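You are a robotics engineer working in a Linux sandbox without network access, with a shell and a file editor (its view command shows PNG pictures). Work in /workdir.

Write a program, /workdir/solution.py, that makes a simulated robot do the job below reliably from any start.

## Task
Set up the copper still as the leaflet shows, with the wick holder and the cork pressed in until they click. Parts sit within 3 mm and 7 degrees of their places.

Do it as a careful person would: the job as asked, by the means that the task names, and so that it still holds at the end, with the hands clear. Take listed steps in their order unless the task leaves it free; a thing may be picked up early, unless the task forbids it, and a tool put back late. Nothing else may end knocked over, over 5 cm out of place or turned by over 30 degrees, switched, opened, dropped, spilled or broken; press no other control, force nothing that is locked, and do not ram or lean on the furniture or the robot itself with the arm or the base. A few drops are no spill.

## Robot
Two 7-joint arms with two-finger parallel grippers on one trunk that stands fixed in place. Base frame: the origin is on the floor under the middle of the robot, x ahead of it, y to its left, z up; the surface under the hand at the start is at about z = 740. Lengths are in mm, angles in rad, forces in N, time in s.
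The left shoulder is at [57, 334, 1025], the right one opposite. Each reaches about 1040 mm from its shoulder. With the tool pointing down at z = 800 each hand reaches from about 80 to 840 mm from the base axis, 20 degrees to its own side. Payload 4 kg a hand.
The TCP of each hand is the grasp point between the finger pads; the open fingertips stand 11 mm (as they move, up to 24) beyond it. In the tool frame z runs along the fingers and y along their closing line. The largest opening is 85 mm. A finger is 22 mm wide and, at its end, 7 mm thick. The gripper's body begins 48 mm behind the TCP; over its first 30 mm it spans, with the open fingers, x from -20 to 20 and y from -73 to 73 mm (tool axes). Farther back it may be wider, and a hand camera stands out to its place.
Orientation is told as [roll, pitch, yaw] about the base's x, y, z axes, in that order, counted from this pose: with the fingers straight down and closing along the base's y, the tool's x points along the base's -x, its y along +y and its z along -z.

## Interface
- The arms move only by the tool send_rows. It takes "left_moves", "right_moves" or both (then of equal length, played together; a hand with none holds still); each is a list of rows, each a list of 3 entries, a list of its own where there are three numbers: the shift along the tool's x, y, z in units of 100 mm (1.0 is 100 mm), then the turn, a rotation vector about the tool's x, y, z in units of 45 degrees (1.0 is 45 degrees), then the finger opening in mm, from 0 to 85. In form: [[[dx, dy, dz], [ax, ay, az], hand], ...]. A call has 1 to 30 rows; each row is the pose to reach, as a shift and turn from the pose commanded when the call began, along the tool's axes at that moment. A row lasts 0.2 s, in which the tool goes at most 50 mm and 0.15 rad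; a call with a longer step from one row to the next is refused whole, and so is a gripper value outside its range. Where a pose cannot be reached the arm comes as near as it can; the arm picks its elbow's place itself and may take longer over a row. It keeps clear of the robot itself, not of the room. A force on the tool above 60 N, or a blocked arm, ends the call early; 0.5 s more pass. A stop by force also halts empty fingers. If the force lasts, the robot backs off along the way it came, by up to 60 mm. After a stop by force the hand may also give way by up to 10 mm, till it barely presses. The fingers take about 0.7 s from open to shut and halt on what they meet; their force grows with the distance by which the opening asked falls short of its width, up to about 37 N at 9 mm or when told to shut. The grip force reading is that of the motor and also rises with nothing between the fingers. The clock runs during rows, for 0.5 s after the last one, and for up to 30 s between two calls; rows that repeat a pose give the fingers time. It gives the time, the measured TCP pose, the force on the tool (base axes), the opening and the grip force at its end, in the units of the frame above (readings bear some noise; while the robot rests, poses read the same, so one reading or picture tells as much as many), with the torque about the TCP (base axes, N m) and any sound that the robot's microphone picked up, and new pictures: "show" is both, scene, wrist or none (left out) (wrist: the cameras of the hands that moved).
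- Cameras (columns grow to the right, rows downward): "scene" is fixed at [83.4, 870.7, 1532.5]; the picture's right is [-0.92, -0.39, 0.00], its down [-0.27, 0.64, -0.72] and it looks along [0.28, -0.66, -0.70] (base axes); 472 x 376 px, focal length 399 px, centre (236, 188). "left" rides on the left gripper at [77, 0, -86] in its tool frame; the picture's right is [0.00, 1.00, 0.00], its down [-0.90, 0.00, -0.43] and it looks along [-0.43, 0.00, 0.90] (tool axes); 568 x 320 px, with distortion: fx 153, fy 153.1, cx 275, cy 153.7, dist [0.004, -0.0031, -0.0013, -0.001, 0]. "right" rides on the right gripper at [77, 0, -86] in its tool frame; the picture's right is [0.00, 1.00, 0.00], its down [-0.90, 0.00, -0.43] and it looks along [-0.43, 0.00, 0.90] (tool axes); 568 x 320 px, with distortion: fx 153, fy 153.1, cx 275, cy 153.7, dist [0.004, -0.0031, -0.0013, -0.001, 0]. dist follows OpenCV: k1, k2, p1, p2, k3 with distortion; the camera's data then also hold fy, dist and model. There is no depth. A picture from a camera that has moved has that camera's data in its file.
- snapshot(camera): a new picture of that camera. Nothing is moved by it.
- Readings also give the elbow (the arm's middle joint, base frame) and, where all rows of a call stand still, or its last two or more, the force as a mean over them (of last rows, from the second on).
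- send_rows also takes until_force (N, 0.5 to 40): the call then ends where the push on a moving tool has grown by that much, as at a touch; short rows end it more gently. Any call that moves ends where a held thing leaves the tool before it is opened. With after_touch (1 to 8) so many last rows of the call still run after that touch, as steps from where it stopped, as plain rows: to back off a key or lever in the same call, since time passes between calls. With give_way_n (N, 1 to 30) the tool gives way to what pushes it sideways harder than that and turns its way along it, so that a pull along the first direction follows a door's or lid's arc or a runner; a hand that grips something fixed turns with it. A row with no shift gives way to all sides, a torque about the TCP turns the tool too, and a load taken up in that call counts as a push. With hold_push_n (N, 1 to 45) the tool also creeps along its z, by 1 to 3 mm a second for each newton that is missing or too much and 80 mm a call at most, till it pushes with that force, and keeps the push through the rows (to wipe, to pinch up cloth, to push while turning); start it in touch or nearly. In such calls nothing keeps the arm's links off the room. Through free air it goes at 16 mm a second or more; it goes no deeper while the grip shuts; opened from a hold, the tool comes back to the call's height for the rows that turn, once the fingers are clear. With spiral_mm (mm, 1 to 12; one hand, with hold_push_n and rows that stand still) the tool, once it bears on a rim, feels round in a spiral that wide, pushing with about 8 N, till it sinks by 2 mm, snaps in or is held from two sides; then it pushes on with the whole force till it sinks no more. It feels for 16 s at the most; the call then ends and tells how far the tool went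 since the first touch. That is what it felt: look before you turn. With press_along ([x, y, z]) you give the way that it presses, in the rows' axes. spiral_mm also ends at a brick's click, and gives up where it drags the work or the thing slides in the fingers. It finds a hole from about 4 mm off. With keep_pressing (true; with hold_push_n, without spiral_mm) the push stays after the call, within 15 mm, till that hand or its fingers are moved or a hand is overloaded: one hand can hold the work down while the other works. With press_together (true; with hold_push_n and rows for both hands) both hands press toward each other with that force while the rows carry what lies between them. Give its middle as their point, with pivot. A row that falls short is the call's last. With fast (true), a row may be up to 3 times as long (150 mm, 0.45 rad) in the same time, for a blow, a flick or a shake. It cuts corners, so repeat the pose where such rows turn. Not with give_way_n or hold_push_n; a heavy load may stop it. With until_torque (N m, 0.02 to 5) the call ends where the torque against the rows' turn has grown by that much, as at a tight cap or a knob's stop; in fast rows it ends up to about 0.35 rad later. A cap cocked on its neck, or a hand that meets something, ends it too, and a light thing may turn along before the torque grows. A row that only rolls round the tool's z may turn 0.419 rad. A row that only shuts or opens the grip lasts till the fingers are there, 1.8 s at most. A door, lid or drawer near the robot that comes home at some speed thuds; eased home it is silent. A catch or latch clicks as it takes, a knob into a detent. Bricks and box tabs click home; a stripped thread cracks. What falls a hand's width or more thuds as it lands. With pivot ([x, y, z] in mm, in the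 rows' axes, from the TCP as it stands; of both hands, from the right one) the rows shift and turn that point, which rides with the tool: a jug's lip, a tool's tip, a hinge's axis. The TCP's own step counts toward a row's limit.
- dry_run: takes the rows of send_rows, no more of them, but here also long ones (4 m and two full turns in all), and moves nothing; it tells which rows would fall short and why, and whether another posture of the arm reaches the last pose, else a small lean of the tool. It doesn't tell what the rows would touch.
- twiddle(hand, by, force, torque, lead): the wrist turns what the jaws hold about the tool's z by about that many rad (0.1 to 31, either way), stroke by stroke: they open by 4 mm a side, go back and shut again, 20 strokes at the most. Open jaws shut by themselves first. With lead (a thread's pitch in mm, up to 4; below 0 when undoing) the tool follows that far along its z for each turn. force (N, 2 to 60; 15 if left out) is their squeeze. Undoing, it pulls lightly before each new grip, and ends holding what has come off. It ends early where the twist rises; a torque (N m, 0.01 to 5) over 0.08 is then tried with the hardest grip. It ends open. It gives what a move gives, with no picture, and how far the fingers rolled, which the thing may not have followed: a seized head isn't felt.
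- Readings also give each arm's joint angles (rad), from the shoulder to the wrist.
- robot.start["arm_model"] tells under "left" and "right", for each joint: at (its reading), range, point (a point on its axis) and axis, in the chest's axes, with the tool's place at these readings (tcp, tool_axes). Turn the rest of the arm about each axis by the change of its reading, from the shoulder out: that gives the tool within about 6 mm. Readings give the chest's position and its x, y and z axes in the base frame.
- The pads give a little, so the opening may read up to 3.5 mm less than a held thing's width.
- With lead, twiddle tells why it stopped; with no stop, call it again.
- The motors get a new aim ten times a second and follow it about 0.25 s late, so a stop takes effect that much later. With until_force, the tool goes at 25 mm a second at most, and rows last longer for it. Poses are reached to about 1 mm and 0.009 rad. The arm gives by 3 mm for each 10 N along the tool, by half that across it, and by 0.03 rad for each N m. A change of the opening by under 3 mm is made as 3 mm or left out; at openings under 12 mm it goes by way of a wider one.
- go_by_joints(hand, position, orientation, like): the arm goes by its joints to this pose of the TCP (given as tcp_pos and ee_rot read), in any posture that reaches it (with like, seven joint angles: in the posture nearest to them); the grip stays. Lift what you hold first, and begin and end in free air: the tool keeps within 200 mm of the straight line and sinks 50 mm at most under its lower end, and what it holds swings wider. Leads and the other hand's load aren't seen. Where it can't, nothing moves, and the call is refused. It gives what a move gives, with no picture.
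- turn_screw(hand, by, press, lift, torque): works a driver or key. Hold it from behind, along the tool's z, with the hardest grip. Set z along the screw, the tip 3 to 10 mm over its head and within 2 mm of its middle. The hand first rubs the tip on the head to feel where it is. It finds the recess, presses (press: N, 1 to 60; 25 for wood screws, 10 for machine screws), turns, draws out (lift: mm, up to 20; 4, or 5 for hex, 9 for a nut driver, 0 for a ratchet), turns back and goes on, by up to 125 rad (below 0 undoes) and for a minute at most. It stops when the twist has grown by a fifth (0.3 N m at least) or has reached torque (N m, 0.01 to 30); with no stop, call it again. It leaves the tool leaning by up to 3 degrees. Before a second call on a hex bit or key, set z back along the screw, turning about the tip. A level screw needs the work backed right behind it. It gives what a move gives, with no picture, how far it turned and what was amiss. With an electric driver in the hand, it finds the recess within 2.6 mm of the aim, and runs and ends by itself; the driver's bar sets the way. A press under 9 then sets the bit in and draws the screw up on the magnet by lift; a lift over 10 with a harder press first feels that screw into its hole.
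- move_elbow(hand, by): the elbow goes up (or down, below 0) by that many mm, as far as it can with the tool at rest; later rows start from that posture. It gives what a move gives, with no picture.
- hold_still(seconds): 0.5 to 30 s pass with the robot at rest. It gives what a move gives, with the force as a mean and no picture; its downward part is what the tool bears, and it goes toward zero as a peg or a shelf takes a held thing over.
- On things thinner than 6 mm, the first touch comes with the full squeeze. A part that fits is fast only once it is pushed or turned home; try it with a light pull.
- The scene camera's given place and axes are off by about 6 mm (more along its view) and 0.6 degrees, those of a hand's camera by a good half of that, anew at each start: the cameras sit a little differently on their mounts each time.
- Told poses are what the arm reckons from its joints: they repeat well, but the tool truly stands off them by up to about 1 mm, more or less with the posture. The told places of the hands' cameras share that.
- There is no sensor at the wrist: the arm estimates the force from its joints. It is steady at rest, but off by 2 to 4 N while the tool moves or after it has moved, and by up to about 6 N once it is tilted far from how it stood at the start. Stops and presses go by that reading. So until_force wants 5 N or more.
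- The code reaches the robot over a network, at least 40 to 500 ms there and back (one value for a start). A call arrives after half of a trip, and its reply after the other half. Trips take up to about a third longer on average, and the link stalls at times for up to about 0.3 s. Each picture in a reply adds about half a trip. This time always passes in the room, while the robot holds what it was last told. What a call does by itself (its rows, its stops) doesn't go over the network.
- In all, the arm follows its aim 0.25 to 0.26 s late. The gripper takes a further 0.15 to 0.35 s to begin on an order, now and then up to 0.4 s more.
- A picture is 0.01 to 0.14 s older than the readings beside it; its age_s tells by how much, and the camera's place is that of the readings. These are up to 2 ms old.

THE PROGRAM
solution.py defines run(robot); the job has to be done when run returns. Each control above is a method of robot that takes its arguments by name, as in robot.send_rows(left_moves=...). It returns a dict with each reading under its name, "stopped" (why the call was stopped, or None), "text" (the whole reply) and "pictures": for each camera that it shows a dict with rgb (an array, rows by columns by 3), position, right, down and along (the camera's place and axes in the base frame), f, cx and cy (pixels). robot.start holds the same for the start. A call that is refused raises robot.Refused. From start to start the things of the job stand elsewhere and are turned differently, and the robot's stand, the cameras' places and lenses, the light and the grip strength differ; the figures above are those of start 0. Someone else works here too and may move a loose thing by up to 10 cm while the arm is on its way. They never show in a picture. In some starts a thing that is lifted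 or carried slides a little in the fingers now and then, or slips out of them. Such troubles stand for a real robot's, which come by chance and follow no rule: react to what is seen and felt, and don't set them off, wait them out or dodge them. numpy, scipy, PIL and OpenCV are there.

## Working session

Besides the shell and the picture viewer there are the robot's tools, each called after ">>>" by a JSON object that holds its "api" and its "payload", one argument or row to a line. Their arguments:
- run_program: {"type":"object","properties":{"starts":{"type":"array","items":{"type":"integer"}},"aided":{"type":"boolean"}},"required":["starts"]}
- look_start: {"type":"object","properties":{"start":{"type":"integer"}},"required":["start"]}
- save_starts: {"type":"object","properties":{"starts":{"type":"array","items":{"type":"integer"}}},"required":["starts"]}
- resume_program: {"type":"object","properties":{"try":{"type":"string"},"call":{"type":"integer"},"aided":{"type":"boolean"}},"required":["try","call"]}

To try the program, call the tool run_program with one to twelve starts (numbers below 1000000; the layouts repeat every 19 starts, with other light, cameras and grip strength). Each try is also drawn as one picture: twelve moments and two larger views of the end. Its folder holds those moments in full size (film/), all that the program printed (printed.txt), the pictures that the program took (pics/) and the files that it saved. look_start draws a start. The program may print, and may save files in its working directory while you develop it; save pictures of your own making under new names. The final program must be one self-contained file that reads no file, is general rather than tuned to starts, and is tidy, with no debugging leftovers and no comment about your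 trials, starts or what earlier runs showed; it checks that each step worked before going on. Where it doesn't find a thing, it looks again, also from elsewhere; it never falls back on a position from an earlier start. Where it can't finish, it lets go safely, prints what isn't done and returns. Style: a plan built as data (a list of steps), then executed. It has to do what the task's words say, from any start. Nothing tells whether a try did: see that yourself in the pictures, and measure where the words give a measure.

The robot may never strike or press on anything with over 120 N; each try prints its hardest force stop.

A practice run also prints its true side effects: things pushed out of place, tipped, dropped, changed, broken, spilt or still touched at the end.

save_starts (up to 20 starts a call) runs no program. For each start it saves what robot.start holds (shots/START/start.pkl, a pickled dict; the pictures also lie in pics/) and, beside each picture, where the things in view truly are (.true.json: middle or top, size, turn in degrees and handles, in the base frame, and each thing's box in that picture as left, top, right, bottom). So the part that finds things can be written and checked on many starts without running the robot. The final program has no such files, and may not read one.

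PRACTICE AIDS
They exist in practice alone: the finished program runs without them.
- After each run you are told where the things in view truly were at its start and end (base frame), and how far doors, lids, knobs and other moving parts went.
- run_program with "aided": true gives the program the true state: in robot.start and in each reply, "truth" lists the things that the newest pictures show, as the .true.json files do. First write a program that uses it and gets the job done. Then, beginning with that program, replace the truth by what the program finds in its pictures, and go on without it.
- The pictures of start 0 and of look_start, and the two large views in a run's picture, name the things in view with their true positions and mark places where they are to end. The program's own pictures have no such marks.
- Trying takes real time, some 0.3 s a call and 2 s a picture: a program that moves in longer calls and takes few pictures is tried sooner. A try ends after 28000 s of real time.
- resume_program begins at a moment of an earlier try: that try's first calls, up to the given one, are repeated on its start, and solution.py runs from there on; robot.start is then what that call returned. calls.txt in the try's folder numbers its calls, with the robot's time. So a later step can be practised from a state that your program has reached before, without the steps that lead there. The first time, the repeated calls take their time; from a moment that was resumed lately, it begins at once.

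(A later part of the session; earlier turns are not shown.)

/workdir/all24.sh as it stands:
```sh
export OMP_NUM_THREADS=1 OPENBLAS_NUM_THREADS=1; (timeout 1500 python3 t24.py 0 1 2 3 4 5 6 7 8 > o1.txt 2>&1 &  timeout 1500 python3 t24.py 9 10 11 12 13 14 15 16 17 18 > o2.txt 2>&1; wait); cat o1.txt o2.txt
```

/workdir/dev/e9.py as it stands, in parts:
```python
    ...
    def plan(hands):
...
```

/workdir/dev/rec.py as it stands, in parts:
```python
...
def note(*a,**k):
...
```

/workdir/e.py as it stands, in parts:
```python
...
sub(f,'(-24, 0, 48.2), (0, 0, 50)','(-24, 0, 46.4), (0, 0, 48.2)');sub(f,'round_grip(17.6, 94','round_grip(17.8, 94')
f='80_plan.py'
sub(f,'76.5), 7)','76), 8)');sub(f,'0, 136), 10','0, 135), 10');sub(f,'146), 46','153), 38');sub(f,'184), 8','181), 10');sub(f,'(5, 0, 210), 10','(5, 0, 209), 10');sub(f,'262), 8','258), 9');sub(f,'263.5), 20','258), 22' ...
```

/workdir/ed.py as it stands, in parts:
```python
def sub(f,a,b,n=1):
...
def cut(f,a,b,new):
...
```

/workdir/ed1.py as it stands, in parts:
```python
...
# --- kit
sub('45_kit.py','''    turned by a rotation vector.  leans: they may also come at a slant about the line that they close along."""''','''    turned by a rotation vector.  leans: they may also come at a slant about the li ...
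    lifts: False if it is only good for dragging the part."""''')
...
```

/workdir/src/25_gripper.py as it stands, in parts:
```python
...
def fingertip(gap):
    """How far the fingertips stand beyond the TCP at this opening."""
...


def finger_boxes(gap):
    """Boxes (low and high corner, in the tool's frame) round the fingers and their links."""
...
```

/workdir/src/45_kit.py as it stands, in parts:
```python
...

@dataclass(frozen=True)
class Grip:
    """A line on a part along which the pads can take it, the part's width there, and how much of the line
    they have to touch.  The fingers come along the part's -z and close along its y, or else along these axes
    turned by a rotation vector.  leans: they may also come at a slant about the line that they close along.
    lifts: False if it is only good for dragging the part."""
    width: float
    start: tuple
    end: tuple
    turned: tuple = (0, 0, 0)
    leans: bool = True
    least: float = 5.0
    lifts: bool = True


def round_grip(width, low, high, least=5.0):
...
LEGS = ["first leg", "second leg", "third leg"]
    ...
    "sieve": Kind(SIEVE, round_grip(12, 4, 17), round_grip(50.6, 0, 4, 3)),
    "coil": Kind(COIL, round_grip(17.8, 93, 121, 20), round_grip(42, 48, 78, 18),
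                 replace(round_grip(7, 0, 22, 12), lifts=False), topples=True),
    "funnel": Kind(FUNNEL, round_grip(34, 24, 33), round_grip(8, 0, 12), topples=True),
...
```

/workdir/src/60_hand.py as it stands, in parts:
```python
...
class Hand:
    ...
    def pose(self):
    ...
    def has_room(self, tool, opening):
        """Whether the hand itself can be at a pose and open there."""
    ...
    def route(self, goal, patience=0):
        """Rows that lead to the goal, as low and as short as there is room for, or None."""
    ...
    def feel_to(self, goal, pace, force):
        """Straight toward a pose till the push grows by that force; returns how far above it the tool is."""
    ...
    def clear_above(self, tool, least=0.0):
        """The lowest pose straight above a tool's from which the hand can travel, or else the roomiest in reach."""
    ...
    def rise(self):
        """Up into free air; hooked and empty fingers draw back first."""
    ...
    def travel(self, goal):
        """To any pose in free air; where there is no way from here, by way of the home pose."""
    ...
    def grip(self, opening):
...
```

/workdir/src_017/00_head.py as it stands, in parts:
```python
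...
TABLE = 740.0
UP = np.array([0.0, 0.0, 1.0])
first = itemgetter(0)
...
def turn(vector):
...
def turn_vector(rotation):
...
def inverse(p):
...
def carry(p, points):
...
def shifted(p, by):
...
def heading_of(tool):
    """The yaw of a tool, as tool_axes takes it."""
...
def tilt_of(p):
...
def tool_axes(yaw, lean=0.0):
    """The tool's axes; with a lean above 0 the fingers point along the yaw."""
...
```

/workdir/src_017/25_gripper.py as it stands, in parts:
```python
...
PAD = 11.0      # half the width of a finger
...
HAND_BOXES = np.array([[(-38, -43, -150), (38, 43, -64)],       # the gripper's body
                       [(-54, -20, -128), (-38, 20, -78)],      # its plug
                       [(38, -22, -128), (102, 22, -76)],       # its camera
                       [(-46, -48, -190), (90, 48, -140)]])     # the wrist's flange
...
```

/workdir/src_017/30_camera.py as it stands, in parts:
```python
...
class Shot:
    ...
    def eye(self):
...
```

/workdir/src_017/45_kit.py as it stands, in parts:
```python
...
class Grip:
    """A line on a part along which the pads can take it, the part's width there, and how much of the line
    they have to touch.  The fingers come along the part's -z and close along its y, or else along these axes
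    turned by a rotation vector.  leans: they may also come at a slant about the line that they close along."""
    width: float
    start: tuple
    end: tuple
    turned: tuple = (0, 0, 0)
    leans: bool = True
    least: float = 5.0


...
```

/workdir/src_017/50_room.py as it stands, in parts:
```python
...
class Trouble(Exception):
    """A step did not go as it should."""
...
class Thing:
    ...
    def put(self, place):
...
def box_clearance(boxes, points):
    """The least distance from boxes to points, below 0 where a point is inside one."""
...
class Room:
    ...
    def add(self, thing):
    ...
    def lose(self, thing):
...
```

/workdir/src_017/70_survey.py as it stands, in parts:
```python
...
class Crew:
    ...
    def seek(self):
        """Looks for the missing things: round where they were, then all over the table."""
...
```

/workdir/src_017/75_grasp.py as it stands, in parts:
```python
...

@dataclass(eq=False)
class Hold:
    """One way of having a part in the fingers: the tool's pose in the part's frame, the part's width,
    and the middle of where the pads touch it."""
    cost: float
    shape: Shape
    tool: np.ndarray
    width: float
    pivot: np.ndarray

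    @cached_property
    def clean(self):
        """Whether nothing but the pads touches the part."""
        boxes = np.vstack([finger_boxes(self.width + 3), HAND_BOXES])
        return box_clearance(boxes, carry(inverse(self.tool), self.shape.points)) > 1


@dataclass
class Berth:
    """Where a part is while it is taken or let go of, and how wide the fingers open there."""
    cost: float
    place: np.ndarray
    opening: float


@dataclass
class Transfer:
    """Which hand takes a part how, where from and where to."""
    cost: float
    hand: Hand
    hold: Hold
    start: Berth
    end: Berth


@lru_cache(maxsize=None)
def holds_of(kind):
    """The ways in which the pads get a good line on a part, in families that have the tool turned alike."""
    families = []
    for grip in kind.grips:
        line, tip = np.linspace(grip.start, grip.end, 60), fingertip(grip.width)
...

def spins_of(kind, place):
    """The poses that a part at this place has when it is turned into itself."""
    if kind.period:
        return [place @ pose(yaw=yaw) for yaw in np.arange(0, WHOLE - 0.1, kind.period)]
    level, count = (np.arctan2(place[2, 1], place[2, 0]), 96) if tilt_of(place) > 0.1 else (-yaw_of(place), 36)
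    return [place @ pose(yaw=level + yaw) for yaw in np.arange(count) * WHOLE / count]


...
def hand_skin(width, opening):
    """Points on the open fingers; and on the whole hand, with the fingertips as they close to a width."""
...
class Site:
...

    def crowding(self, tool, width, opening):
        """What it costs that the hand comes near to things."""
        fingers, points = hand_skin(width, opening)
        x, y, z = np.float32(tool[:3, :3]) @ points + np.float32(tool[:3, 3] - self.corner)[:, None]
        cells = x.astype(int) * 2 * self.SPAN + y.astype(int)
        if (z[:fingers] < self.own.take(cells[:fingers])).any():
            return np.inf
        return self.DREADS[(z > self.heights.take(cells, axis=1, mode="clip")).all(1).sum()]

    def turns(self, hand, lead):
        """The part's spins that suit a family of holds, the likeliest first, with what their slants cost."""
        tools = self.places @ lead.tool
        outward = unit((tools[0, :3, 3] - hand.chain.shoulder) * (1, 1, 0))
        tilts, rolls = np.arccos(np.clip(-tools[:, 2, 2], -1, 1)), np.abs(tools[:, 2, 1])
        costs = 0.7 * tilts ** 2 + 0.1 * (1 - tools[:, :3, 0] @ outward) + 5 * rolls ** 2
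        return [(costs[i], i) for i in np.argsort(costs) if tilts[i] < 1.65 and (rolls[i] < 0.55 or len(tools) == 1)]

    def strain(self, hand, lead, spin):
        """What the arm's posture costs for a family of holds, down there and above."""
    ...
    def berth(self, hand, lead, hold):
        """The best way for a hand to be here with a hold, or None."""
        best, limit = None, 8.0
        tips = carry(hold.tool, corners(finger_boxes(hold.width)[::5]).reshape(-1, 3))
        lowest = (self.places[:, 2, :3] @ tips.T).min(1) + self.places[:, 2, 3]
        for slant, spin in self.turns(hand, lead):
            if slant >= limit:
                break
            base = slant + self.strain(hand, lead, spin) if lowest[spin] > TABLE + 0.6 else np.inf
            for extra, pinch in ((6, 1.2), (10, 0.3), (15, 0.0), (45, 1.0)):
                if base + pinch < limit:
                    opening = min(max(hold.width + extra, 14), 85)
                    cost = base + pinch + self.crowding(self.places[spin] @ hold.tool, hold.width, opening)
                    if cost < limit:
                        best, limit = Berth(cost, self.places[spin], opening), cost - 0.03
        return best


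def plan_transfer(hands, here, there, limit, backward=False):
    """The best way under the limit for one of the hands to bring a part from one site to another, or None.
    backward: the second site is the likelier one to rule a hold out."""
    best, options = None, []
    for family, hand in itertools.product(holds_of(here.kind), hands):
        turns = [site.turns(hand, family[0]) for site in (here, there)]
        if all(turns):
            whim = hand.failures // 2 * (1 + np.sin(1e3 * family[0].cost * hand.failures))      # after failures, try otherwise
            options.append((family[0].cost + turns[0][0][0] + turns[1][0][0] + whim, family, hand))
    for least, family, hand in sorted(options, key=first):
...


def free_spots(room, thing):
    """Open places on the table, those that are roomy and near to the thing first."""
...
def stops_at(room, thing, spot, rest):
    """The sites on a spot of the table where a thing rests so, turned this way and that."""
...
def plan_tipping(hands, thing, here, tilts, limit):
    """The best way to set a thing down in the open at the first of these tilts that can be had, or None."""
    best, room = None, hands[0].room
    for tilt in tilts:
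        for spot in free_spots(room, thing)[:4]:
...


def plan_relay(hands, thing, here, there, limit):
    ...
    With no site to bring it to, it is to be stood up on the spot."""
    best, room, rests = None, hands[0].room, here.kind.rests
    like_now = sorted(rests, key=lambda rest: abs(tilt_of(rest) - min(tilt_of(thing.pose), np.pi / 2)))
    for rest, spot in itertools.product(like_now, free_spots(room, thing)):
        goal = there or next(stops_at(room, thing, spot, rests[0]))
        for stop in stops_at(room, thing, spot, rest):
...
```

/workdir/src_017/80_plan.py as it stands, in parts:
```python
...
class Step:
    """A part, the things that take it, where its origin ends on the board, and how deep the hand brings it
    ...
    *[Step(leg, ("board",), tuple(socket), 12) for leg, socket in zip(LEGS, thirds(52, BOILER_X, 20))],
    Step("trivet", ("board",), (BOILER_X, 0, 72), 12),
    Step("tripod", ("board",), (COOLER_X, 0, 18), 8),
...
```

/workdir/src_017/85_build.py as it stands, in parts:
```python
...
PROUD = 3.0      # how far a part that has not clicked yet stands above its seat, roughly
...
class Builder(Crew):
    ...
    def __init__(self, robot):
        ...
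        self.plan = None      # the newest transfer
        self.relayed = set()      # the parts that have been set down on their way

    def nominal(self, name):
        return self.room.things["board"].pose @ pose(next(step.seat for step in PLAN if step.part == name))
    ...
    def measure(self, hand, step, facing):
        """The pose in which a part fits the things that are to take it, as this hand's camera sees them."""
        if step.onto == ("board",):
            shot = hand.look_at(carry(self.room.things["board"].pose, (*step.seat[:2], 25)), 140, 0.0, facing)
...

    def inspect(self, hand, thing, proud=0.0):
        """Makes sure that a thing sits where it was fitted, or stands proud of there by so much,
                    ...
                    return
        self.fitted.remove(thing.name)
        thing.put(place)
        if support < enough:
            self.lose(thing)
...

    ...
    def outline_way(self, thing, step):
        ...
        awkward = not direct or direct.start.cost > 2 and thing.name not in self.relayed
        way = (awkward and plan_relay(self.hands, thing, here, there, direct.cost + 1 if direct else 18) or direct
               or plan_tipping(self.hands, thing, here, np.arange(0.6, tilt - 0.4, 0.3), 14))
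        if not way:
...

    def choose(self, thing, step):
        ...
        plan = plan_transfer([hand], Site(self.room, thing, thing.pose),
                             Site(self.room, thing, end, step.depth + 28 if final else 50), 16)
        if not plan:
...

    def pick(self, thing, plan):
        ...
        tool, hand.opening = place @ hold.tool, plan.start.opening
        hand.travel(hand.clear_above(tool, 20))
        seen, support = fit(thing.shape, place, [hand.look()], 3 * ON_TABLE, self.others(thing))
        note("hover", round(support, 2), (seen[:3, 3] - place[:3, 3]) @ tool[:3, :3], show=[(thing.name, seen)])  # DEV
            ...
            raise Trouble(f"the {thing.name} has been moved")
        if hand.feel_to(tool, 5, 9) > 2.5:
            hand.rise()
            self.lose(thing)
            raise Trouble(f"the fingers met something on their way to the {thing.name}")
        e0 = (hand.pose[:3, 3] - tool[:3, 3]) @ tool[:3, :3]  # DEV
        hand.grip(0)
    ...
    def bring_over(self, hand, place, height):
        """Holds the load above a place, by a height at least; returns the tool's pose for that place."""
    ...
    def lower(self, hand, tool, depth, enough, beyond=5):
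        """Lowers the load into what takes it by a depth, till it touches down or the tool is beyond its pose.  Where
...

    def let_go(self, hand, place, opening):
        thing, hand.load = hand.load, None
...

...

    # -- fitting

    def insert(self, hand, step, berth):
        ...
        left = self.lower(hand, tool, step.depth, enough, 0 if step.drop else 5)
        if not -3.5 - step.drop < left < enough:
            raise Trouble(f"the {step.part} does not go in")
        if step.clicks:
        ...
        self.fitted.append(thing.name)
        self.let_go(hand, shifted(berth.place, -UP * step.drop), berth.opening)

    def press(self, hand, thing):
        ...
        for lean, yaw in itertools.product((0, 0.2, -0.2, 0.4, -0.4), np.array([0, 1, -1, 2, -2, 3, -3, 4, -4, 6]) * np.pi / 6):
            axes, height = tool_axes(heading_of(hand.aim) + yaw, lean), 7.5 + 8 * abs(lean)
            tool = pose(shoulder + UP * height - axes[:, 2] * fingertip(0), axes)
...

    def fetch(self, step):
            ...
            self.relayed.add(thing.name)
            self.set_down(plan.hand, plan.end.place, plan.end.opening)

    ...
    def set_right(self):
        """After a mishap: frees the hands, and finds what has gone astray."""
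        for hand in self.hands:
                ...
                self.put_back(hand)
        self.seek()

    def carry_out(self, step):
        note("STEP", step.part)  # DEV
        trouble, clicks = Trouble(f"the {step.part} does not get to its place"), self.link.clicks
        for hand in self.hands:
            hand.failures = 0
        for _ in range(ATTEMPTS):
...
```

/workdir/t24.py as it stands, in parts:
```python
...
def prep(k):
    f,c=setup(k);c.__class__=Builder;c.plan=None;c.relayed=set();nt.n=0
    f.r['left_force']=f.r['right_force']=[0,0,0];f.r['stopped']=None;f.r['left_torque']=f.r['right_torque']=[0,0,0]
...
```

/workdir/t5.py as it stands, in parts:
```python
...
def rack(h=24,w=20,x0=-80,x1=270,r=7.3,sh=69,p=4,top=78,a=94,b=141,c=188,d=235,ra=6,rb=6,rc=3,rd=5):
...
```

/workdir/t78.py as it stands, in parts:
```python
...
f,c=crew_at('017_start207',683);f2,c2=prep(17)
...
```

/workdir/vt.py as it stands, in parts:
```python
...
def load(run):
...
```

```bash
cd /workdir && cat > ed2.py <<'EOF'
from ed import *
sub('45_kit.py','''    turned by a rotation vector.  leans: they may also come at a slant about the line that they close along.
    lifts: False if it is only good for dragging the part."""''','''    turned by a rotation vector.  leans: they may also come at a slant about the line that they close along."""''')
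sub('45_kit.py','''    lifts: bool = True
''','')
sub('45_kit.py','''round_grip(42, 48, 78, 18),
                 replace(round_grip(7, 0, 22, 12), lifts=False), topples=True),''','''round_grip(42, 48, 78, 18), round_grip(7, 0, 22, 16), topples=True),''')
cut('75_grasp.py','@dataclass(eq=False)','@dataclass\nclass Transfer','''@dataclass(eq=False)
class Hold:
    """One way of having a part in the fingers: the tool's pose in the part's frame, the part's width,
    and the middle and the length of the line along which the pads touch it."""
    cost: float
    shape: Shape
    tool: np.ndarray
    width: float
    pivot: np.ndarray
    contact: float

    def clears(self, boxes):
        return box_clearance(boxes, carry(inverse(self.tool), self.shape.points)) > 1

    @cached_property
    def clean(self):
        """Whether nothing but the pads touches the part."""
        return self.clears(np.vstack([finger_boxes(self.width + 3), HAND_BOXES]))

    @cached_property
    def slides_off(self):
        """Whether the open fingers can draw back from the part."""
        return self.clears(finger_boxes(self.width + 6) + [DRAWN_BACK[:3, 3], (0, 0, 0)])

    def heft(self, place):
        """What it costs that the part's weight, which goes by its surface, tries to swing it between the pads."""
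        lever = np.cross(self.shape.centre - self.pivot, place[2, :3]) @ self.tool[:3, 1]
        return (len(self.shape.points) * lever / self.contact / 4600) ** 2


@dataclass
class Berth:
    """Where a part is while it is taken or let go of, how wide the fingers open there,
    and whether one of them reaches under the part."""
    cost: float
    place: np.ndarray
    opening: float
    hooked: bool


''')
cut('75_grasp.py','@lru_cache(maxsize=None)\ndef holds_of','def spins_of','''def family_of(shape, grip, axes):
    """The holds with these tool axes in which the pads get enough of a grip's line, the best first."""
    line, family = np.linspace(grip.start, grip.end, 60), []
    line, span = line[np.argsort(line @ axes[:, 2])], np.linalg.norm(line[-1] - line[0])
    sideways = (line[-1] - line[0]) @ axes[:, 2] < span / 2
    step, along = 1.5 if span < 14 else 3.0, (line - line[0]) @ axes[:, 0] * sideways
    offsets = np.array(list(itertools.product(np.arange(along.min() - 12, along.max() + 13, step), (0,),
                                              np.arange(-3, 9 + min(span, 20), step))))
    x, _, z = np.moveaxis((line - line[0]) @ axes - offsets[:, None], -1, 0)
    touches = (np.abs(x) < PAD - 1) & (z < -1) & (z > -30)
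    contacts = touches.mean(1) * span
    for i in np.flatnonzero(contacts > grip.least):
        aside, deep = x[i, touches[i]].mean(), -z[i, touches[i]].mean()
        cost = 10 / contacts[i] + (aside / 8) ** 2 + 2 / deep + deep / 60
        tool = pose(line[0] + axes @ (offsets[i] - UP * fingertip(grip.width)), axes)
        family.append(Hold(cost, shape, tool, grip.width, line[touches[i]].mean(0), contacts[i]))
    return sorted(family, key=lambda hold: hold.cost)


@lru_cache(maxsize=None)
def holds_of(kind):
    """The ways of holding a part, in families that have the tool turned alike."""
    families = [family_of(kind.shape, grip, turn(grip.turned) @ tool_axes(flip, lean)) for grip in kind.grips
                for flip in ((0, np.pi) if kind.period or not grip.leans else (0,))
                for lean in (np.arange(-12, 13) / 4 if grip.leans else (0,))]
    return [family for family in families if family]


''')
cut('75_grasp.py','    def crowding','    def turns','''    def crowding(self, tool, width, opening):
        """What it costs that the hand comes near to things, and whether a finger reaches under the part."""
        fingers, points = hand_skin(width, opening)
        x, y, z = np.float32(tool[:3, :3]) @ points + np.float32(tool[:3, 3] - self.corner)[:, None]
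        cells = x.astype(int) * 2 * self.SPAN + y.astype(int)
        return (self.DREADS[(z > self.heights.take(cells, axis=1, mode="clip")).all(1).sum()],
                (z[:fingers] < self.own.take(cells[:fingers])).any())

    def entry(self, hold, place, opening):
        """The same for the way of the open fingers to a hold: straight down, or else down behind it and then ahead."""
        dread, hooked = self.crowding(place @ hold.tool, hold.width, opening)
        if hooked and dread < np.inf:
            behind, still = self.crowding(place @ hold.tool @ DRAWN_BACK, opening, opening)
            dread = max(dread, behind) + 1 if hold.slides_off and not still else np.inf
        return dread, hooked

''')
cut('75_grasp.py','            base = slant + self.strain','def plan_transfer','''            place = self.places[spin]
            base = slant + self.strain(hand, lead, spin) + hold.heft(place) if lowest[spin] > TABLE + 0.6 else np.inf
            for extra, pinch in ((6, 1.2), (10, 0.3), (15, 0.0)):
                if base + pinch < limit:
                    opening = min(max(hold.width + extra, 14), 85)
                    dread, hooked = self.entry(hold, place, opening)
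                    if base + pinch + dread < limit:
                        best = Berth(base + pinch + dread, place, opening, hooked)
                        limit = best.cost - 0.03
        return best


''')
sub('75_grasp.py','''    best, room, rests = None, hands[0].room, here.kind.rests
    like_now = sorted(rests, key=''','''    best, room = None, hands[0].room
    like_now = sorted(here.kind.steady, key=''')
sub('75_grasp.py','next(stops_at(room, thing, spot, rests[0]))','next(stops_at(room, thing, spot, np.eye(4)))')
EOF
python3 ed2.py && grep -n "hooked\|DRAWN_BACK" src/*.py | head -30; cat t20.py; cat fake.py; cat dev/e7.py; cat dev/rec.py
```

```text
src/25_gripper.py:6:DRAWN_BACK = pose((0, 0, -30))      # along the fingers, till they are clear of a part
src/60_hand.py:138:        self.hooked = False      # a finger reaches under a part
src/60_hand.py:289:        """Up into free air; hooked and empty fingers draw back first."""
src/60_hand.py:290:        hooked, self.hooked = self.hooked and not self.load, False
src/60_hand.py:291:        if hooked:
src/60_hand.py:292:            self.follow(between(self.aim, self.aim @ DRAWN_BACK, 8))
src/75_grasp.py:27:        return self.clears(finger_boxes(self.width + 6) + [DRAWN_BACK[:3, 3], (0, 0, 0)])
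src/75_grasp.py:42:    hooked: bool
src/75_grasp.py:133:        dread, hooked = self.crowding(place @ hold.tool, hold.width, opening)
src/75_grasp.py:134:        if hooked and dread < np.inf:
src/75_grasp.py:135:            behind, still = self.crowding(place @ hold.tool @ DRAWN_BACK, opening, opening)
src/75_grasp.py:137:        return dread, hooked
src/75_grasp.py:172:                    dread, hooked = self.entry(hold, place, opening)
src/75_grasp.py:174:                        best = Berth(base + pinch + dread, place, opening, hooked)
from fake import *
from sv import RUNS
def setup(k):
    f=Fake(k);c=Crew(f);P=pickle.load(open(rundir(RUNS[k])+'/parts.pkl','rb'));fx,tb,ps=pickle.load(open(rundir(RUNS[k])+'/room2.pkl','rb'))
    c.know_table(tb);r=c.room;r.floor=TABLE+15
    for n,p in P.items():
        if n=='leaflet': r.add(Thing(n,LEAFLET,p,8))
        elif n=='board': r.add(Thing(n,BOARD,p))
        elif n in RACKS:
            r.add(Thing(n,RACKS[n][0],p))
            for m,at in RACKS[n][1].items(): r.add(Thing(m,KINDS[m].shape,p@pose(at)))
        else: r.add(Thing(n,KINDS[n].shape,p))
    return f,c
if __name__=='__main__':
  t=time.time();
  for k in map(int,sys.argv[1:]):
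    f,c=setup(k);out=[];T=time.time()
    for st in PLAN:
        th=c.room.things[st.part];goal=c.room.things['board'].pose@pose(st.seat);t=time.time()
        A,B=Site(c.room,th,th.pose),Site(c.room,th,shifted(goal,UP*3.5*st.clicks),st.depth+25);tr=plan_transfer(c.hands,A,B,12)
        D=lambda tr:f'{tr.hand.name[0]} {tr.hold.cost:.1f}+{tr.start.cost:.1f}+{tr.end.cost:.1f} '+'/'.join('%.0f'%np.degrees(np.arccos(min(1,-(x.place@tr.hold.tool)[2,2]))) for x in(tr.start,tr.end))
        if not tr or tr.cost>3.6 or time.time()-t>2:
            o=f'{st.part[:5]} '+(D(tr) if tr else 'NONE')
            if not tr or tr.start.cost>1.5:
                re=plan_relay(c.hands,th,A,B,tr.cost+1.5 if tr else 18);o+=' RELAY '+(D(re)+f' w{re.hold.width:.0f} ={re.total:.1f}' if re else 'NONE')
            out.append(o+f' {time.time()-t:.0f}s')
        th.put(goal)
    print(k,f'{time.time()-T:.0f}s','; '.join(out),flush=True)
from vt import *
class Fake:
    class Refused(Exception): pass
    def __init__(f,k):
        s=f.start=pickle.load(open(f'/workdir/shots/{k%19}/start.pkl','rb'));f.r=dict(s);f.n=0;f.t=0
        f.ch={n:Chain(s['arm_model'][n],np.array(s['chest position'])) for n in('left','right')};f.q={n:f.ch[n].rest.copy() for n in f.ch};f.aim={n:f.ch[n].tool for n in f.ch}
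    def set(f,n,P,g=None):
        f.aim[n]=P;f.r=dict(f.r);f.r.update({n+'_tcp_pos':P[:3,3].tolist(),n+'_ee_rot':Rotation.from_matrix(P[:3,:3]@tool_axes(0)).as_euler('xyz').tolist(),n+'_joint angles':f.q[n].tolist()})
        if g is not None: f.r[n+'_finger_gap']=g
    def send_rows(f,**k):
        f.n+=1
        for n in f.ch:
            if n+'_moves' not in k: continue
            A=L=f.aim[n];assert len(k[n+'_moves'])<=30;f.t+=.8+.2*len(k[n+'_moves'])
            for d,a,g in k[n+'_moves']:
                P=A@pose(np.array(d)*100,turn(np.array(a)*np.pi/4));q=f.ch[n].step(f.q[n],P)
                D=inverse(L)@P;assert np.linalg.norm(D[:3,3])<=50 and np.linalg.norm(turn_vector(D[:3,:3]))<=.15,D;L=P
                if f.ch[n].leeway(q)<0: print('LEEWAY',n,P[:3,3].round(),q)
                if q is not None: f.q[n]=q
            f.set(n,P,g if g or not hasattr(f,"width") else f.width)
        return dict(f.r)
    def go_by_joints(f,hand,position,orientation,like):
        f.n+=1;f.t+=2;f.q[hand]=np.array(like);f.set(hand,pose(position,Rotation.from_euler('xyz',orientation).as_matrix()@tool_axes(0)));return dict(f.r)
    def snapshot(f,camera): f.n+=1;f.t+=.5;return {'pictures':f.start['pictures'],'text':''}

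    def move_elbow(f,hand,by):
        f.n+=1;f.t+=2;f.elb=getattr(f,'elb',0)+1;q=f.ch[hand].posture(f.aim[hand])
        if q is not None: f.q[hand]=q
        f.set(hand,f.aim[hand]);return dict(f.r)


_run=run
def run(robot):
    import traceback
    t0=_time.process_time();rec=Rec(robot);init=Builder.__init__;sv=Builder.survey
    def i2(s,r): init(s,r);rec.crew=s
    def s2(s): sv(s);note('END','survey cpu',round(_time.process_time()-t0),set(LOOSE)-set(s.room.things) or '')
    Builder.__init__=i2;Builder.survey=s2
    try: _run(rec)
    except Exception as e: note('END',repr(e),traceback.format_exc())
    note('END','fitted',len(rec.crew.fitted),'cpu',round(_time.process_time()-t0),'t',rec.last['t'])


import pickle as _pk, time as _time
np.set_printoptions(precision=1, suppress=True, linewidth=200, floatmode='fixed')
_REC=[None]
class Rec:
    """records all calls"""
    def __init__(s,robot):
        s._r=robot;s.start=robot.start;s.Refused=robot.Refused;s.tag='';s.f=open('log.pkl','wb');s.last=robot.start;s.n=0;s.put(('start',{},robot.start));_REC[0]=s;s.crew=None;s.txt=open('notes.txt','w')
    def put(s,x): _pk.dump(x,s.f);s.f.flush()
    def __getattr__(s,n):
        f=getattr(s._r,n)
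        def g(**kw):
            t=_time.time();r=f(**kw);r['real']=_time.time()-t;r['tag']=s.tag;s.n+=1
            if 'left_tcp_pos' not in r: s.put((n,kw,{**{k:v for k,v in s.last.items() if k.startswith(('left_','right_','t'))},**r,'noread':1}))
            else: s.last=r;s.put((n,kw,r))
            return r
        return g
def state_of(c):
    return dict(fix={h.name:h.mount.fix for h in c.hands},table=c.room.table,things={k:t.pose for k,t in c.room.things.items()},opening={h.name:h.opening for h in c.hands},home={h.name:h.is_parked for h in c.hands},loads={h.name:(h.load.name,h.hold,c.plan.hold.pivot) for h in c.hands if h.load})
def note(*a,**k):
    s=_REC[0]
    if not s: return
    line=' '.join(str(x) for x in (s.n,)+a);print(line,file=s.txt,flush=True)
    if a[0] in('TROUBLE','seek','END','slip'): print(line)
    s.put(('note',dict(k,line=line,what=a[0],state=state_of(s.crew) if s.crew and s.crew.room else None),{}))
def said(r): return [l for l in r["text"].split("\n") if not l.startswith(("left_", "right_", "chest", "t:","left j","right j"))]
import os as _os
_K=int((_os.getcwd().split('start')+['0'])[1]);_rng=np.random.default_rng(_K)
def OFFSET(): return np.zeros(3)
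```

```bash
cd /workdir && cat > ed3.py <<'EOF'
from ed import *
B='85_build.py'
sub('80_plan.py','Step("trivet", ("board",),','Step("trivet", ("board", *LEGS),')
sub(B,'if step.onto == ("board",):','if "board" in step.onto:')
sub(B,'''        self.relayed = set()      # the parts that have been set down on their way
''','''        self.relayed = set()      # the parts that have been set down on their way
        self.shaken = []      # the fitted parts that another one has got stuck on
''')
sub(B,'direct.cost + 1 if direct else 18)','direct.cost + 1 if direct else 22)')
sub(B,'np.arange(0.6, tilt - 0.4, 0.3), 14))','np.arange(0.6, tilt - 0.4, 0.3), 18))')
sub(B,'if final else 50), 16)','if final else 50), 20)')
sub(B,'''        hand.travel(hand.clear_above(tool, 20))
        seen, support''','''        way = [tool @ DRAWN_BACK] * plan.start.hooked + [tool]
        hand.travel(hand.clear_above(way[0], 20))
        seen, support''')
sub(B,'''        if hand.feel_to(tool, 5, 9) > 2.5:
            hand.rise()
            self.lose(thing)
            raise Trouble(f"the fingers met something on their way to the {thing.name}")
''','''        for goal in way:
            hand.feel_to(goal, 5, 9)
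            if np.linalg.norm((hand.pose - goal)[:3, 3]) > 3:
                hand.rise()
                self.lose(thing)
                raise Trouble(f"the fingers met something on their way to the {thing.name}")
            hand.hooked = plan.start.hooked
''')
cut(B,'    def let_go','    # -- fitting','''    def let_go(self, hand, berth):
        thing, hand.load, hand.hooked = hand.load, None, berth.hooked
        thing.put(berth.place)
        self.room.add(thing)
        hand.grip(berth.opening)
        hand.rise()

    def set_down(self, hand, berth):
        """Leaves the load at a place on the table or in a rack.  The fingers open wide if it may topple."""
        depth = 10 * (carry(berth.place, hand.load.shape.points)[:, 2].min() > TABLE + 5)
        tool = self.bring_over(hand, berth.place, 15)
        self.lower(hand, tool, depth, 2.5)
        self.let_go(hand, replace(berth, opening=85) if tilt_of(berth.place) > 0.1 and hand.has_room(tool, 85) else berth)

    def put_back(self, hand):
        """Leaves the load where it was taken or, if that can't be, on an open spot; as it hangs if it has swung."""
        thing, start = hand.load, self.plan.start
        swung = np.linalg.norm(turn_vector((self.plan.hold.tool @ hand.hold)[:3, :3])) > 0.25
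        lay, spots = carry(start.place, thing.shape.points), free_spots(self.room, thing)
        places = [start.place] if lay[:, 2].min() < TABLE + 25 and not swung else []
        for way, spot, yaw in itertools.product([start.place, thing.pose][swung:], spots, range(6)):
            place = pose(rotation=turn(UP * yaw) @ way[:3, :3])
            points = carry(place, thing.shape.points)
            places.append(shifted(place, np.r_[spot - points.mean(0)[:2], TABLE - points[:, 2].min()]))
        for place in places:
            tool = place @ inverse(hand.hold)
            if hand.has_room(tool, start.opening) and hand.route(hand.clear_above(tool, 15), 10):
                note("TROUBLE", "put back", "swung" * bool(swung))  # DEV
                self.set_down(hand, replace(start, place=place))
                return
        raise Trouble(f"there is no place for the {thing.name}")

''')
sub(B,'''        if not -3.5 - step.drop < left < enough:
            raise''','''        if left > max(enough, min(0.5 * step.depth, 7)):
            self.shaken += step.onto
            raise''')
sub(B,'self.let_go(hand, shifted(berth.place, -UP * step.drop), berth.opening)','self.let_go(hand, replace(berth, place=shifted(berth.place, -UP * step.drop)))')
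sub(B,'self.set_down(plan.hand, plan.end.place, plan.end.opening)','self.set_down(plan.hand, plan.end)')
sub(B,'''                self.fitted.remove(thing.name)
                thing.put(shifted(thing.pose, UP * PROUD))
''','')
sub(B,'tool_axes(heading_of(hand.aim) + yaw, lean)','tool_axes(heading_of(hand.aim) + yaw + hand.failures, lean)')
sub(B,'''        self.seek()

    def carry_out''','''        self.seek()
        while self.shaken:
            name = self.shaken.pop()
            if name in self.fitted:
                self.inspect(self.plan.hand, self.room.things[name])

    def carry_out''')
sub(B,'"""After a mishap: frees the hands, and finds what has gone astray."""','"""After a mishap: frees the hands, finds what has gone astray, and checks what may have been pulled out."""')
sub('/workdir/t24.py','c.relayed=set();','c.relayed=set();c.shaken=[];')
EOF
python3 ed3.py && export OMP_NUM_THREADS=1 OPENBLAS_NUM_THREADS=1 && (timeout 550 python3 t78.py > o3.txt 2>&1 & timeout 550 python3 t74.py 1 'boiler|can|tripod|pipe' > o4.txt 2>&1; wait; cat o3.txt o4.txt)
```

```text
coil [ 640.8 -280.5  760.5] [ 642.7 -280.3  760.5] [-12.9 -89.1  -3.1] [-0.18 -0.98  0.  ]
pipe [ 585.8 -296.8  790. ] [ 584.6 -296.9  790. ] [ 0.   0.  -0.4] [0. 0. 1.]
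pipe rack [ 585.6 -330.5  767. ] [ 584.7 -330.6  767. ] [ 0.   0.  -0.4] [0. 0. 1.]
leaflet [901.3 -74.7 824.5] [902.9 -74.7 824.5] [-0.   0.   1.3] [-0.86  0.02  0.51]
board [526.2 -36.1 756. ] [528.5 -35.2 756. ] [0.  0.  0.2] [0. 0. 1.]
pipe 35.2 pipe rack 4.6 leaflet 61.0 4.4718270051257445 False right 7 [0.   0.   9.51] 1.9268768595435763 22 15.526624137031206
17.15314817428589
pipe 40.5 pipe rack 8.9 leaflet 58.4 4.4040452138330295 True right 17.8 [  0.    0.  105.1] 2.307713065287726 27.8 23.559032410377046
23.27514100074768
Traceback (most recent call last):
  File "/workdir/t74.py", line 17, in <module>
    try: c.carry_out(st)
         ~~~~~~~~~~~^^^^
  File "/workdir/src/85_build.py", line 345, in carry_out
    self.fetch(step)
    ~~~~~~~~~~^^^^^^
  File "/workdir/src/85_build.py", line 297, in fetch
    self.pick(thing, plan)
    ~~~~~~~~~^^^^^^^^^^^^^
  File "/workdir/t24.py", line 35, in pick
    def pick(thing,plan): f.width=plan.hold.width;Builder.pick(c,thing,plan)
                                                  ~~~~~~~~~~~~^^^^^^^^^^^^^^
  File "/workdir/src/85_build.py", line 141, in pick
    way = [tool @ DRAWN_BACK] * plan.start.hooked + [tool]
          ~~~~~~~~~~~~~~~~~~~~^~~~~~~~~~~~~~~~~~~
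TypeError: can't multiply sequence by non-int of type 'numpy.bool'
```

```bash
cd /workdir && python3 - <<'EOF'
from ed import *
B='85_build.py'
sub(B,'way = [tool @ DRAWN_BACK] * plan.start.hooked + [tool]','way = [tool @ DRAWN_BACK, tool] if plan.start.hooked else [tool]')
sub(B,'itertools.product([start.place, thing.pose][swung:], spots, range(6))','itertools.product([thing.pose] if swung else [start.place, thing.pose], spots, range(6))')
EOF
export OMP_NUM_THREADS=1 OPENBLAS_NUM_THREADS=1 && (timeout 560 python3 t74.py 2 'boiler|can|tripod|pipe' > o3.txt 2>&1 & timeout 560 python3 t74.py 1 'boiler|can|tripod|pipe' > o4.txt 2>&1; wait; cat o3.txt o4.txt)
```

```text
tripod 86 L15 gap 92 wall 204 ok 2s relay0[3.2 14/72 w56] [1.3 0/0 w56]
tripod 180 L4 gap 55 wall 47 ok 9s relay86[4.1 37/57 w8] relay0[3.0 29/57 w56] [1.3 0/0 w56]
tripod -100 L16 gap 12 wall 378 ok 2s relay0[3.1 43/57 w56] [1.3 0/0 w56]
boiler 52 L1 gap 51 wall 315 ok 26s relay0[4.0 23/29 w58] [1.1 0/0 w58]
boiler 78 L16 gap 12 wall 256 ok 26s relay0[6.1 32/57 w58] [1.2 0/0 w58]
boiler 118 L12 gap 53 wall 306 ok 36s relay0[5.3 61/57 w58] [1.1 0/0 w58]
boiler 180 L18 gap 20 wall 247 ok 138s relay138[9.0 22/33 w76] relay0[5.4 61/57 w58] [1.1 0/0 w58]
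can 90 L6 gap 22 wall 256 ok 14s relay90[1.1 4/6 w58] relay0[2.6 19/72 w58] [0.8 0/0 w58]
can 180 L14 gap 34 wall 253 ok 18s relay90[2.4 51/39 w58] relay0[2.7 20/72 w58] [0.8 0/0 w58]
pipe 90 L11 gap 17 wall 335 ok 3s [9.1 14/88 w10]
pipe 180 L9 gap 22 wall 361 ok 17s relay120[11.1 28/47 w10] [10.2 29/87 w10]
pipe -90 L13 gap 8 wall 255 ok 5s relay90[1.2 1/1 w10] [11.1 23/71 w10]
tripod 86 L8 gap 29 wall 308 ok 6s relay86[2.2 0/0 w56] relay0[3.3 29/57 w56] [1.5 14/14 w56]
tripod 180 L9 gap 63 wall 233 ok 5s relay86[3.7 65/29 w8] relay0[3.6 14/72 w56] [1.4 14/14 w56]
tripod -100 L16 gap 9 wall 329 ok 2s relay0[3.2 43/57 w56] [1.3 0/0 w56]
boiler 52 L14 gap 9 wall 360 ok 30s relay0[4.0 23/29 w58] [1.5 0/0 w58]
boiler 78 L0 gap 60 wall 292 ok 24s relay0[5.2 21/57 w58] [1.1 0/0 w58]
boiler 118 L14 gap 63 wall 308 ok 27s relay0[7.9 34/86 w58] [1.5 0/0 w58]
boiler 180 L5 gap 49 wall 308 ok 121s relay138[9.0 22/33 w76] relay0[7.5 34/86 w58] [1.3 0/0 w58]
can 90 L2 gap 13 wall 172 ok 7s relay0[3.6 29/72 w58] [0.8 14/14 w58]
can 180 L6 gap 50 wall 283 ok 14s relay90[2.1 65/25 w58] relay0[2.6 19/72 w58] [0.8 0/0 w58]
pipe 90 L15 gap 11 wall 213 FAILED 114s relay34[8.9 8/57 w10] relay34[5.0 18/37 w10]
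pipe 180 L18 gap 12 wall 293 ok 19s relay120[15.9 28/47 w10] [10.4 22/89 w10]
pipe -90 L18 gap 20 wall 153 ok 2s [9.7 22/89 w10]
```

```bash
cd /workdir && cp o1.txt o1_old.txt; cp o2.txt o2_old.txt; cat o1_old.txt o2_old.txt; bash all24.sh
```

```text
   coil [2.3 33/57 w18]
13 540 calls 902 sim s 50 cpu elbow 9
   coil [2.5 19/72 w18]
2 550 calls 817 sim s 49 cpu elbow 1
   coil [2.4 18/72 w18]
9 477 calls 714 sim s 40 cpu elbow 2
   coil relay90[1.1 9/6 w42]
   coil [2.5 18/72 w18]
5 559 calls 880 sim s 65 cpu elbow 7
   coil [2.9 33/57 w18]
0 554 calls 894 sim s 66 cpu elbow 4
   coil relay90[1.7 18/10 w42]
   coil [3.0 33/57 w18]
1 552 calls 889 sim s 74 cpu elbow 2
   coil [3.4 36/57 w18]
2 552 calls 883 sim s 53 cpu elbow 2
   wick holder relay0[7.7 47/43 w18]
   coil [4.8 18/72 w18]
3 527 calls 841 sim s 51 cpu elbow 3
   coil relay90[4.6 4/27 w7]
   coil [3.0 33/57 w18]
4 585 calls 948 sim s 65 cpu elbow 3
   coil [5.1 16/86 w18]
5 536 calls 877 sim s 56 cpu elbow 5
   coil relay90[1.2 25/25 w42]
   coil [3.2 18/72 w18]
6 558 calls 842 sim s 59 cpu elbow 1
   coil [3.0 47/43 w18]
7 519 calls 823 sim s 49 cpu elbow 7
   coil [3.0 33/57 w18]
8 568 calls 935 sim s 53 cpu elbow 2
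   coil [4.0 18/72 w18]
9 480 calls 746 sim s 53 cpu elbow 2
   coil relay90[1.1 10/10 w42]
   coil [3.3 18/72 w18]
10 577 calls 918 sim s 63 cpu elbow 5
   coil [3.6 36/57 w18]
   cork relay0[4.7 47/43 w19]
11 532 calls 839 sim s 51 cpu elbow 4
   coil [3.1 33/57 w18]
12 527 calls 808 sim s 52 cpu elbow 8
   coil [3.0 33/57 w18]
13 544 calls 939 sim s 51 cpu elbow 9
   coil [2.9 33/57 w18]
14 508 calls 782 sim s 44 cpu elbow 4
   coil relay90[1.9 21/13 w42]
   coil [3.3 19/72 w18]
   thermometer [6.4 19/86 w29]
15 537 calls 883 sim s 54 cpu elbow 4
   coil relay90[3.5 4/4 w7]
   coil [3.0 47/43 w18]
16 546 calls 838 sim s 52 cpu elbow 5
   coil [5.7 24/72 w18]
17 505 calls 790 sim s 85 cpu elbow 3
   coil [5.3 19/86 w18]
18 551 calls 847 sim s 47 cpu elbow 8
```

```bash
cd /workdir && ls -lt dev | head -20 && cat mk.sh && for f in $(ls -t dev/e*.py | head -4); do echo "## $f"; cat $f; done
```

```text
total 44
-rw-r--r-- 1 agent agent  514 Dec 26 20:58 e7.py
-rw-r--r-- 1 agent agent 1703 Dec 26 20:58 rec.py
-rw-r--r-- 1 agent agent 3543 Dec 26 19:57 e9.py
-rw-r--r-- 1 agent agent  615 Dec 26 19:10 e8.py
-rw-r--r-- 1 agent agent  374 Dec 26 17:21 e6.py
-rw-r--r-- 1 agent agent  631 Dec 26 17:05 e5.py
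-rw-r--r-- 1 agent agent 3151 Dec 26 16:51 e4.py
-rw-r--r-- 1 agent agent 2039 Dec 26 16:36 e3.py
-rw-r--r-- 1 agent agent  834 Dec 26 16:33 e2.py
-rw-r--r-- 1 agent agent  769 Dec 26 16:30 e1.py
-rw-r--r-- 1 agent agent 2065 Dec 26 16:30 base.py
#!/bin/bash
cd /workdir; cat src/*.py dev/rec.py "$@" > solution.py; python3 -m py_compile solution.py
## dev/e7.py


_run=run
def run(robot):
    import traceback
    t0=_time.process_time();rec=Rec(robot);init=Builder.__init__;sv=Builder.survey
    def i2(s,r): init(s,r);rec.crew=s
    def s2(s): sv(s);note('END','survey cpu',round(_time.process_time()-t0),set(LOOSE)-set(s.room.things) or '')
    Builder.__init__=i2;Builder.survey=s2
    try: _run(rec)
    except Exception as e: note('END',repr(e),traceback.format_exc())
    note('END','fitted',len(rec.crew.fitted),'cpu',round(_time.process_time()-t0),'t',rec.last['t'])
## dev/e9.py
def present(c,name):
    thing=c.room.things[name];note('STEP',name)
    def plan(hands):
        s=Site(c.room,thing,thing.pose);return plan_transfer(hands,s,s,14)
    p=plan(c.nearest(thing.middle)[:1]) or plan(c.hands);h=p.hand;v=h.other
    c.locate(h,thing,heading_of(p.start.place@p.hold.tool));p=plan([h]);c.pick(thing,p)
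    back=h.aim;lying=tilt_of(p.start.place)>1
    up=pose(rotation=turn(turn_vector(h.hold[:3,:3]@tool_axes(0))*(0,1,0)))@pose(rotation=tool_axes(0)) if not lying else pose(rotation=turn([0,np.pi/2+np.arctan2(-h.hold[2,2]*np.sign(h.hold[0,2]),abs(h.hold[0,2])),0]))@pose(rotation=tool_axes(0))
    up[:3,3]=carry(h.hold,thing.shape.middle)
    def view(P,elev,side,d=1,off=-.1,dy=0):
        yaw=dy+side;st=-(np.pi/2-elev);axes=tool_axes(yaw,st+off);line=turn(UP*yaw)@(np.sin(st),0,-np.cos(st))
        return P@up@pose(-d*(38+1.3*thing.shape.reach)*line-axes@CAMERA_AT,axes)
    VIEWS=((0.0,0),(-.45,0),(.3,0),(-.1,.6));rng=np.random.default_rng(0);C=[]
    for i in range(700):
        P=pose(rng.uniform((330,-150,900),(600,150,1150)),tool_axes(rng.uniform(0,6.3),rng.uniform(-1.5,1.5)))
        e=h.ease(h.chain.posture(P))
        if e>.25 and h.clearance(P,h.boxes())>15: C.append((sum(min(.3,max(0,v.chain.leeway(v.chain.posture(view(P,*w))))) for w in VIEWS)-.02*abs(np.pi-tilt_of(P)),P))
    for _,P in sorted(C,key=first)[::-1]:
        if h.route(P,20): break
    h.travel(P);note('pres',name,show=[(name,h.pose@h.hold)],shots=0);sh=h.look();note('own',name,show=[(name,h.pose@h.hold)],holder=(h.name,h.pose,h.hold))
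    keep=h.parked;sp=h.chain.spine(h.reading('joint angles'))
    h.parked=Obstacle(np.vstack([np.linspace(a,b,12) for a,b in zip(sp,sp[1:])]),55)
    pts=carry(h.pose,np.vstack([skin(*b,8) for b in h.boxes()]));T=Thing('tmp',thing.shape,h.pose@h.hold);T.body=Obstacle(pts);c.room.things['tmp']=T
    h.is_parked=True
    try:
        v.opening=85;v.take_turn();mid=carry(h.pose@h.hold,thing.shape.middle);boxes=v.boxes()
        for elev,side in VIEWS:
            opts=[(np.log(d)*3+abs(dy)+abs(off+.1)*.5,view(P,elev,side,d,off,dy)) for d,off,dy in itertools.product((1,1.2,1.45,1.8,2.3),(-.1,.1,-.3,.25),(0,.15,-.15,.3,-.3))]
            for _,t in sorted(opts,key=first):
                if v.chain.in_reach(t) and v.clearance(t,boxes)>12 and v.ease(v.chain.posture(t))>.2:
                    r=v.route(t,30)
                    if r: v.follow(r);v.look();note('side',name,elev,side,int(np.linalg.norm(carry(t,CAMERA_AT)-mid)),int(np.degrees(tilt_of(P@h.hold))),show=[(name,h.pose@h.hold)],holder=(h.name,h.pose,h.hold));break
            else: note('noview',elev,side)
    finally:
        v.park();h.is_parked=False;h.parked=keep;del c.room.things['tmp']
    p.end=p.start;c.set_down(h,p)
GROUPS=[['lamp','first leg','boiler','wick holder'],['flask','funnel','can','cork'],['sieve','column','basket','dome','trivet'],['lid','thermometer','pipe','tripod','coil']]
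def run(robot):
    import traceback
    t0=_time.process_time();rec=Rec(robot);c=rec.crew=Builder(rec)
    try:
        c.survey();note('END','survey cpu',round(_time.process_time()-t0),set(LOOSE)-set(c.room.things))
        if _K>=1000:
            for n in GROUPS[(_K//19)%4]: present(c,n)
        else:
            for step in PLAN: c.carry_out(step)
    except Exception as e: note('END',step.part if 'step' in dir() else '',repr(e),traceback.format_exc() if not isinstance(e,Trouble) or _K>=1000 else '')
    note('END','cpu',round(_time.process_time()-t0),'t',rec.last['t'])
def OFFSET(): return np.zeros(3)
## dev/e8.py
def run(robot):
    import traceback
    t0=_time.process_time();rec=Rec(robot);c=rec.crew=Builder(rec)
    try:
        c.survey();note('END','survey cpu',round(_time.process_time()-t0),set(LOOSE)-set(c.room.things))
        for step in PLAN: c.carry_out(step)
    except Exception as e: note('END',step.part if 'step' in dir() else '',repr(e),traceback.format_exc() if not isinstance(e,Trouble) else '')
    note('END','cpu',round(_time.process_time()-t0),'t',rec.last['t'])
def OFFSET():
    a=_rng.uniform(0,6.3);o=2.3*np.array([np.cos(a),np.sin(a),0])*(_K>=19)
    if _K>=19: note('offset',o[:2])
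    return o
## dev/e6.py
def run(robot):
    t0=_time.process_time();rec=Rec(robot);c=Crew(rec)
    rec.tag='over';c.overview()
    for h in c.hands[::-1]:
        rec.tag='cal';c.calibrate(h);rec.tag='scan';c.scan(h)
    _pk.dump(({h.name:h.mount.fix for h in c.hands},c.room.table,{k:t.pose for k,t in c.room.things.items()}),open('room.pkl','wb'))
    print('cpu',round(_time.process_time()-t0))
```

```bash
cd /workdir && cat t54.py; export OMP_NUM_THREADS=1; grep -h "slipped out" runs/*/notes.txt | sed 's/^[0-9]* //' | sort | uniq -c; timeout 500 python3 t54.py 2>&1 | tail -40
```

```text
from vt import *
for run in sys.argv[1:]:
 for d in sorted(glob.glob(f'runs/{run}_*')):
  log=readlog(d[5:]);n=0;step='';last=None;pick=None
  for name,k,r in log:
    if name=='note':
        if k['what']=='STEP': step=k['line'].split(' ',2)[2]
        if k['what']=='gripped' or k['line'].split()[1:3]==['hold','gripped']: pick=last
        continue
    n+=name!='start'
    if 'left the tool' in (r.get('stopped') or '') or 'thud' in str(r.get('heard')):
        h='left' if 'left_moves' in k or k.get('hand')=='left' else 'right'
        print(d[5:],n,step,name,(r['stopped'] or '')[8:70],r.get('heard'),'from pick',np.round(np.subtract(r[h+'_tcp_pos'],pick[h+'_tcp_pos'])) if pick else '','z',round(r[h+'_tcp_pos'][2]),'dt',round(r['t']-pick['t'],1) if pick else '')
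    if name!='snapshot': last=r
      1 TROUBLE the boiler slipped out of the fingers
      1 TROUBLE the can slipped out of the fingers
      3 TROUBLE the coil slipped out of the fingers
      1 TROUBLE the column slipped out of the fingers
      1 TROUBLE the dome slipped out of the fingers
      2 TROUBLE the lid slipped out of the fingers
      1 TROUBLE the second leg slipped out of the fingers
      1 TROUBLE the sieve slipped out of the fingers
      1 TROUBLE the tripod slipped out of the fingers
      4 TROUBLE the trivet slipped out of the fingers
      3 TROUBLE the wick holder slipped out of the fingers
```

```bash
cd /workdir && export OMP_NUM_THREADS=1; ls runs | cut -d_ -f1 | uniq -c | tr '\n' ' '; timeout 560 python3 t54.py 015 016 017 2>&1 | tail -40
```

```text
      1 002       1 003       1 004       1 005       1 006       1 007       4 008       2 009       9 010       8 011       2 012       6 013       7 014       8 015       8 016       8 017 015_start1035 333 boiler send_rows in row 6 (left hand): the held thing left the tool; the comman thud from pick [-11. -45. 108.] z 922 dt 3.5
015_start1035 520 column send_rows in row 4 (right hand): the held thing left the tool; the comma thud from pick [  0. -13. 117.] z 906 dt 3.5
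015_start1035 521 column send_rows  thud from pick [  0. -14. 127.] z 916 dt 4.3
015_start19 156 wick holder send_rows in row 4 (right hand): the held thing left the tool; the comma None from pick [ 154. -145.   47.] z 817 dt 28.1
016_start100 138 wick holder send_rows in row 11 (left hand): the held thing left the tool; the comma None from pick [ 21. 140.  71.] z 840 dt 4.6
016_start105 180 wick holder send_rows in row 3 (left hand): the held thing left the tool; the comman None from pick [-1.  0. 30.] z 805 dt 1.4
016_start108 486 tripod send_rows in row 5 (left hand): the held thing left the tool; the comman None from pick [  0.   0. 159.] z 994 dt 3.4
016_start110 658 dome send_rows in row 4 (right hand): the held thing left the tool; the comma None from pick [ 0. -0. 46.] z 859 dt 1.5
016_start95 251 second leg send_rows in row 3 (right hand): the held thing left the tool; the comma None from pick [ 0.  0. 62.] z 866 dt 2.5
017_start201 498 lid send_rows in row 3 (left hand): the held thing left the tool; the comman None from pick [ 0.  0. 41.] z 816 dt 1.4
017_start205 292 trivet send_rows in row 6 (left hand): the held thing left the tool; the comman thud from pick [-17. -54. 108.] z 876 dt 3.4
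017_start205 321 trivet send_rows in row 4 (left hand): the held thing left the tool; the comman None from pick [ -1.  -0. 108.] z 875 dt 3.1
017_start205 451 sieve send_rows in row 10 (left hand): the held thing left the tool; the comma thud from pick [  46. -134.  168.] z 938 dt 4.5
017_start205 543 coil send_rows in row 3 (right hand): the held thing left the tool; the comma None from pick [-0. -0. 35.] z 812 dt 1.4
017_start205 666 lid send_rows in row 10 (right hand): the held thing left the tool; the comm thud from pick [ 72. 200. 110.] z 886 dt 5.6
017_start207 290 trivet send_rows in row 4 (left hand): the held thing left the tool; the comman None from pick [  0.   0. 107.] z 875 dt 3.2
017_start207 318 trivet send_rows in row 3 (left hand): the held thing left the tool; the comman None from pick [-0. -0. 31.] z 799 dt 1.7
017_start207 319 trivet send_rows in row 1 (left hand): the held thing left the tool; the comman None from pick [ 1.  0. 44.] z 812 dt 2.4
017_start207 426 can send_rows in row 6 (right hand): the held thing left the tool; the comma None from pick [ 24.  39. 144.] z 970 dt 4.0
017_start207 761 coil send_rows in row 3 (right hand): the held thing left the tool; the comma None from pick [ 0.  1. 32.] z 813 dt 1.2
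```

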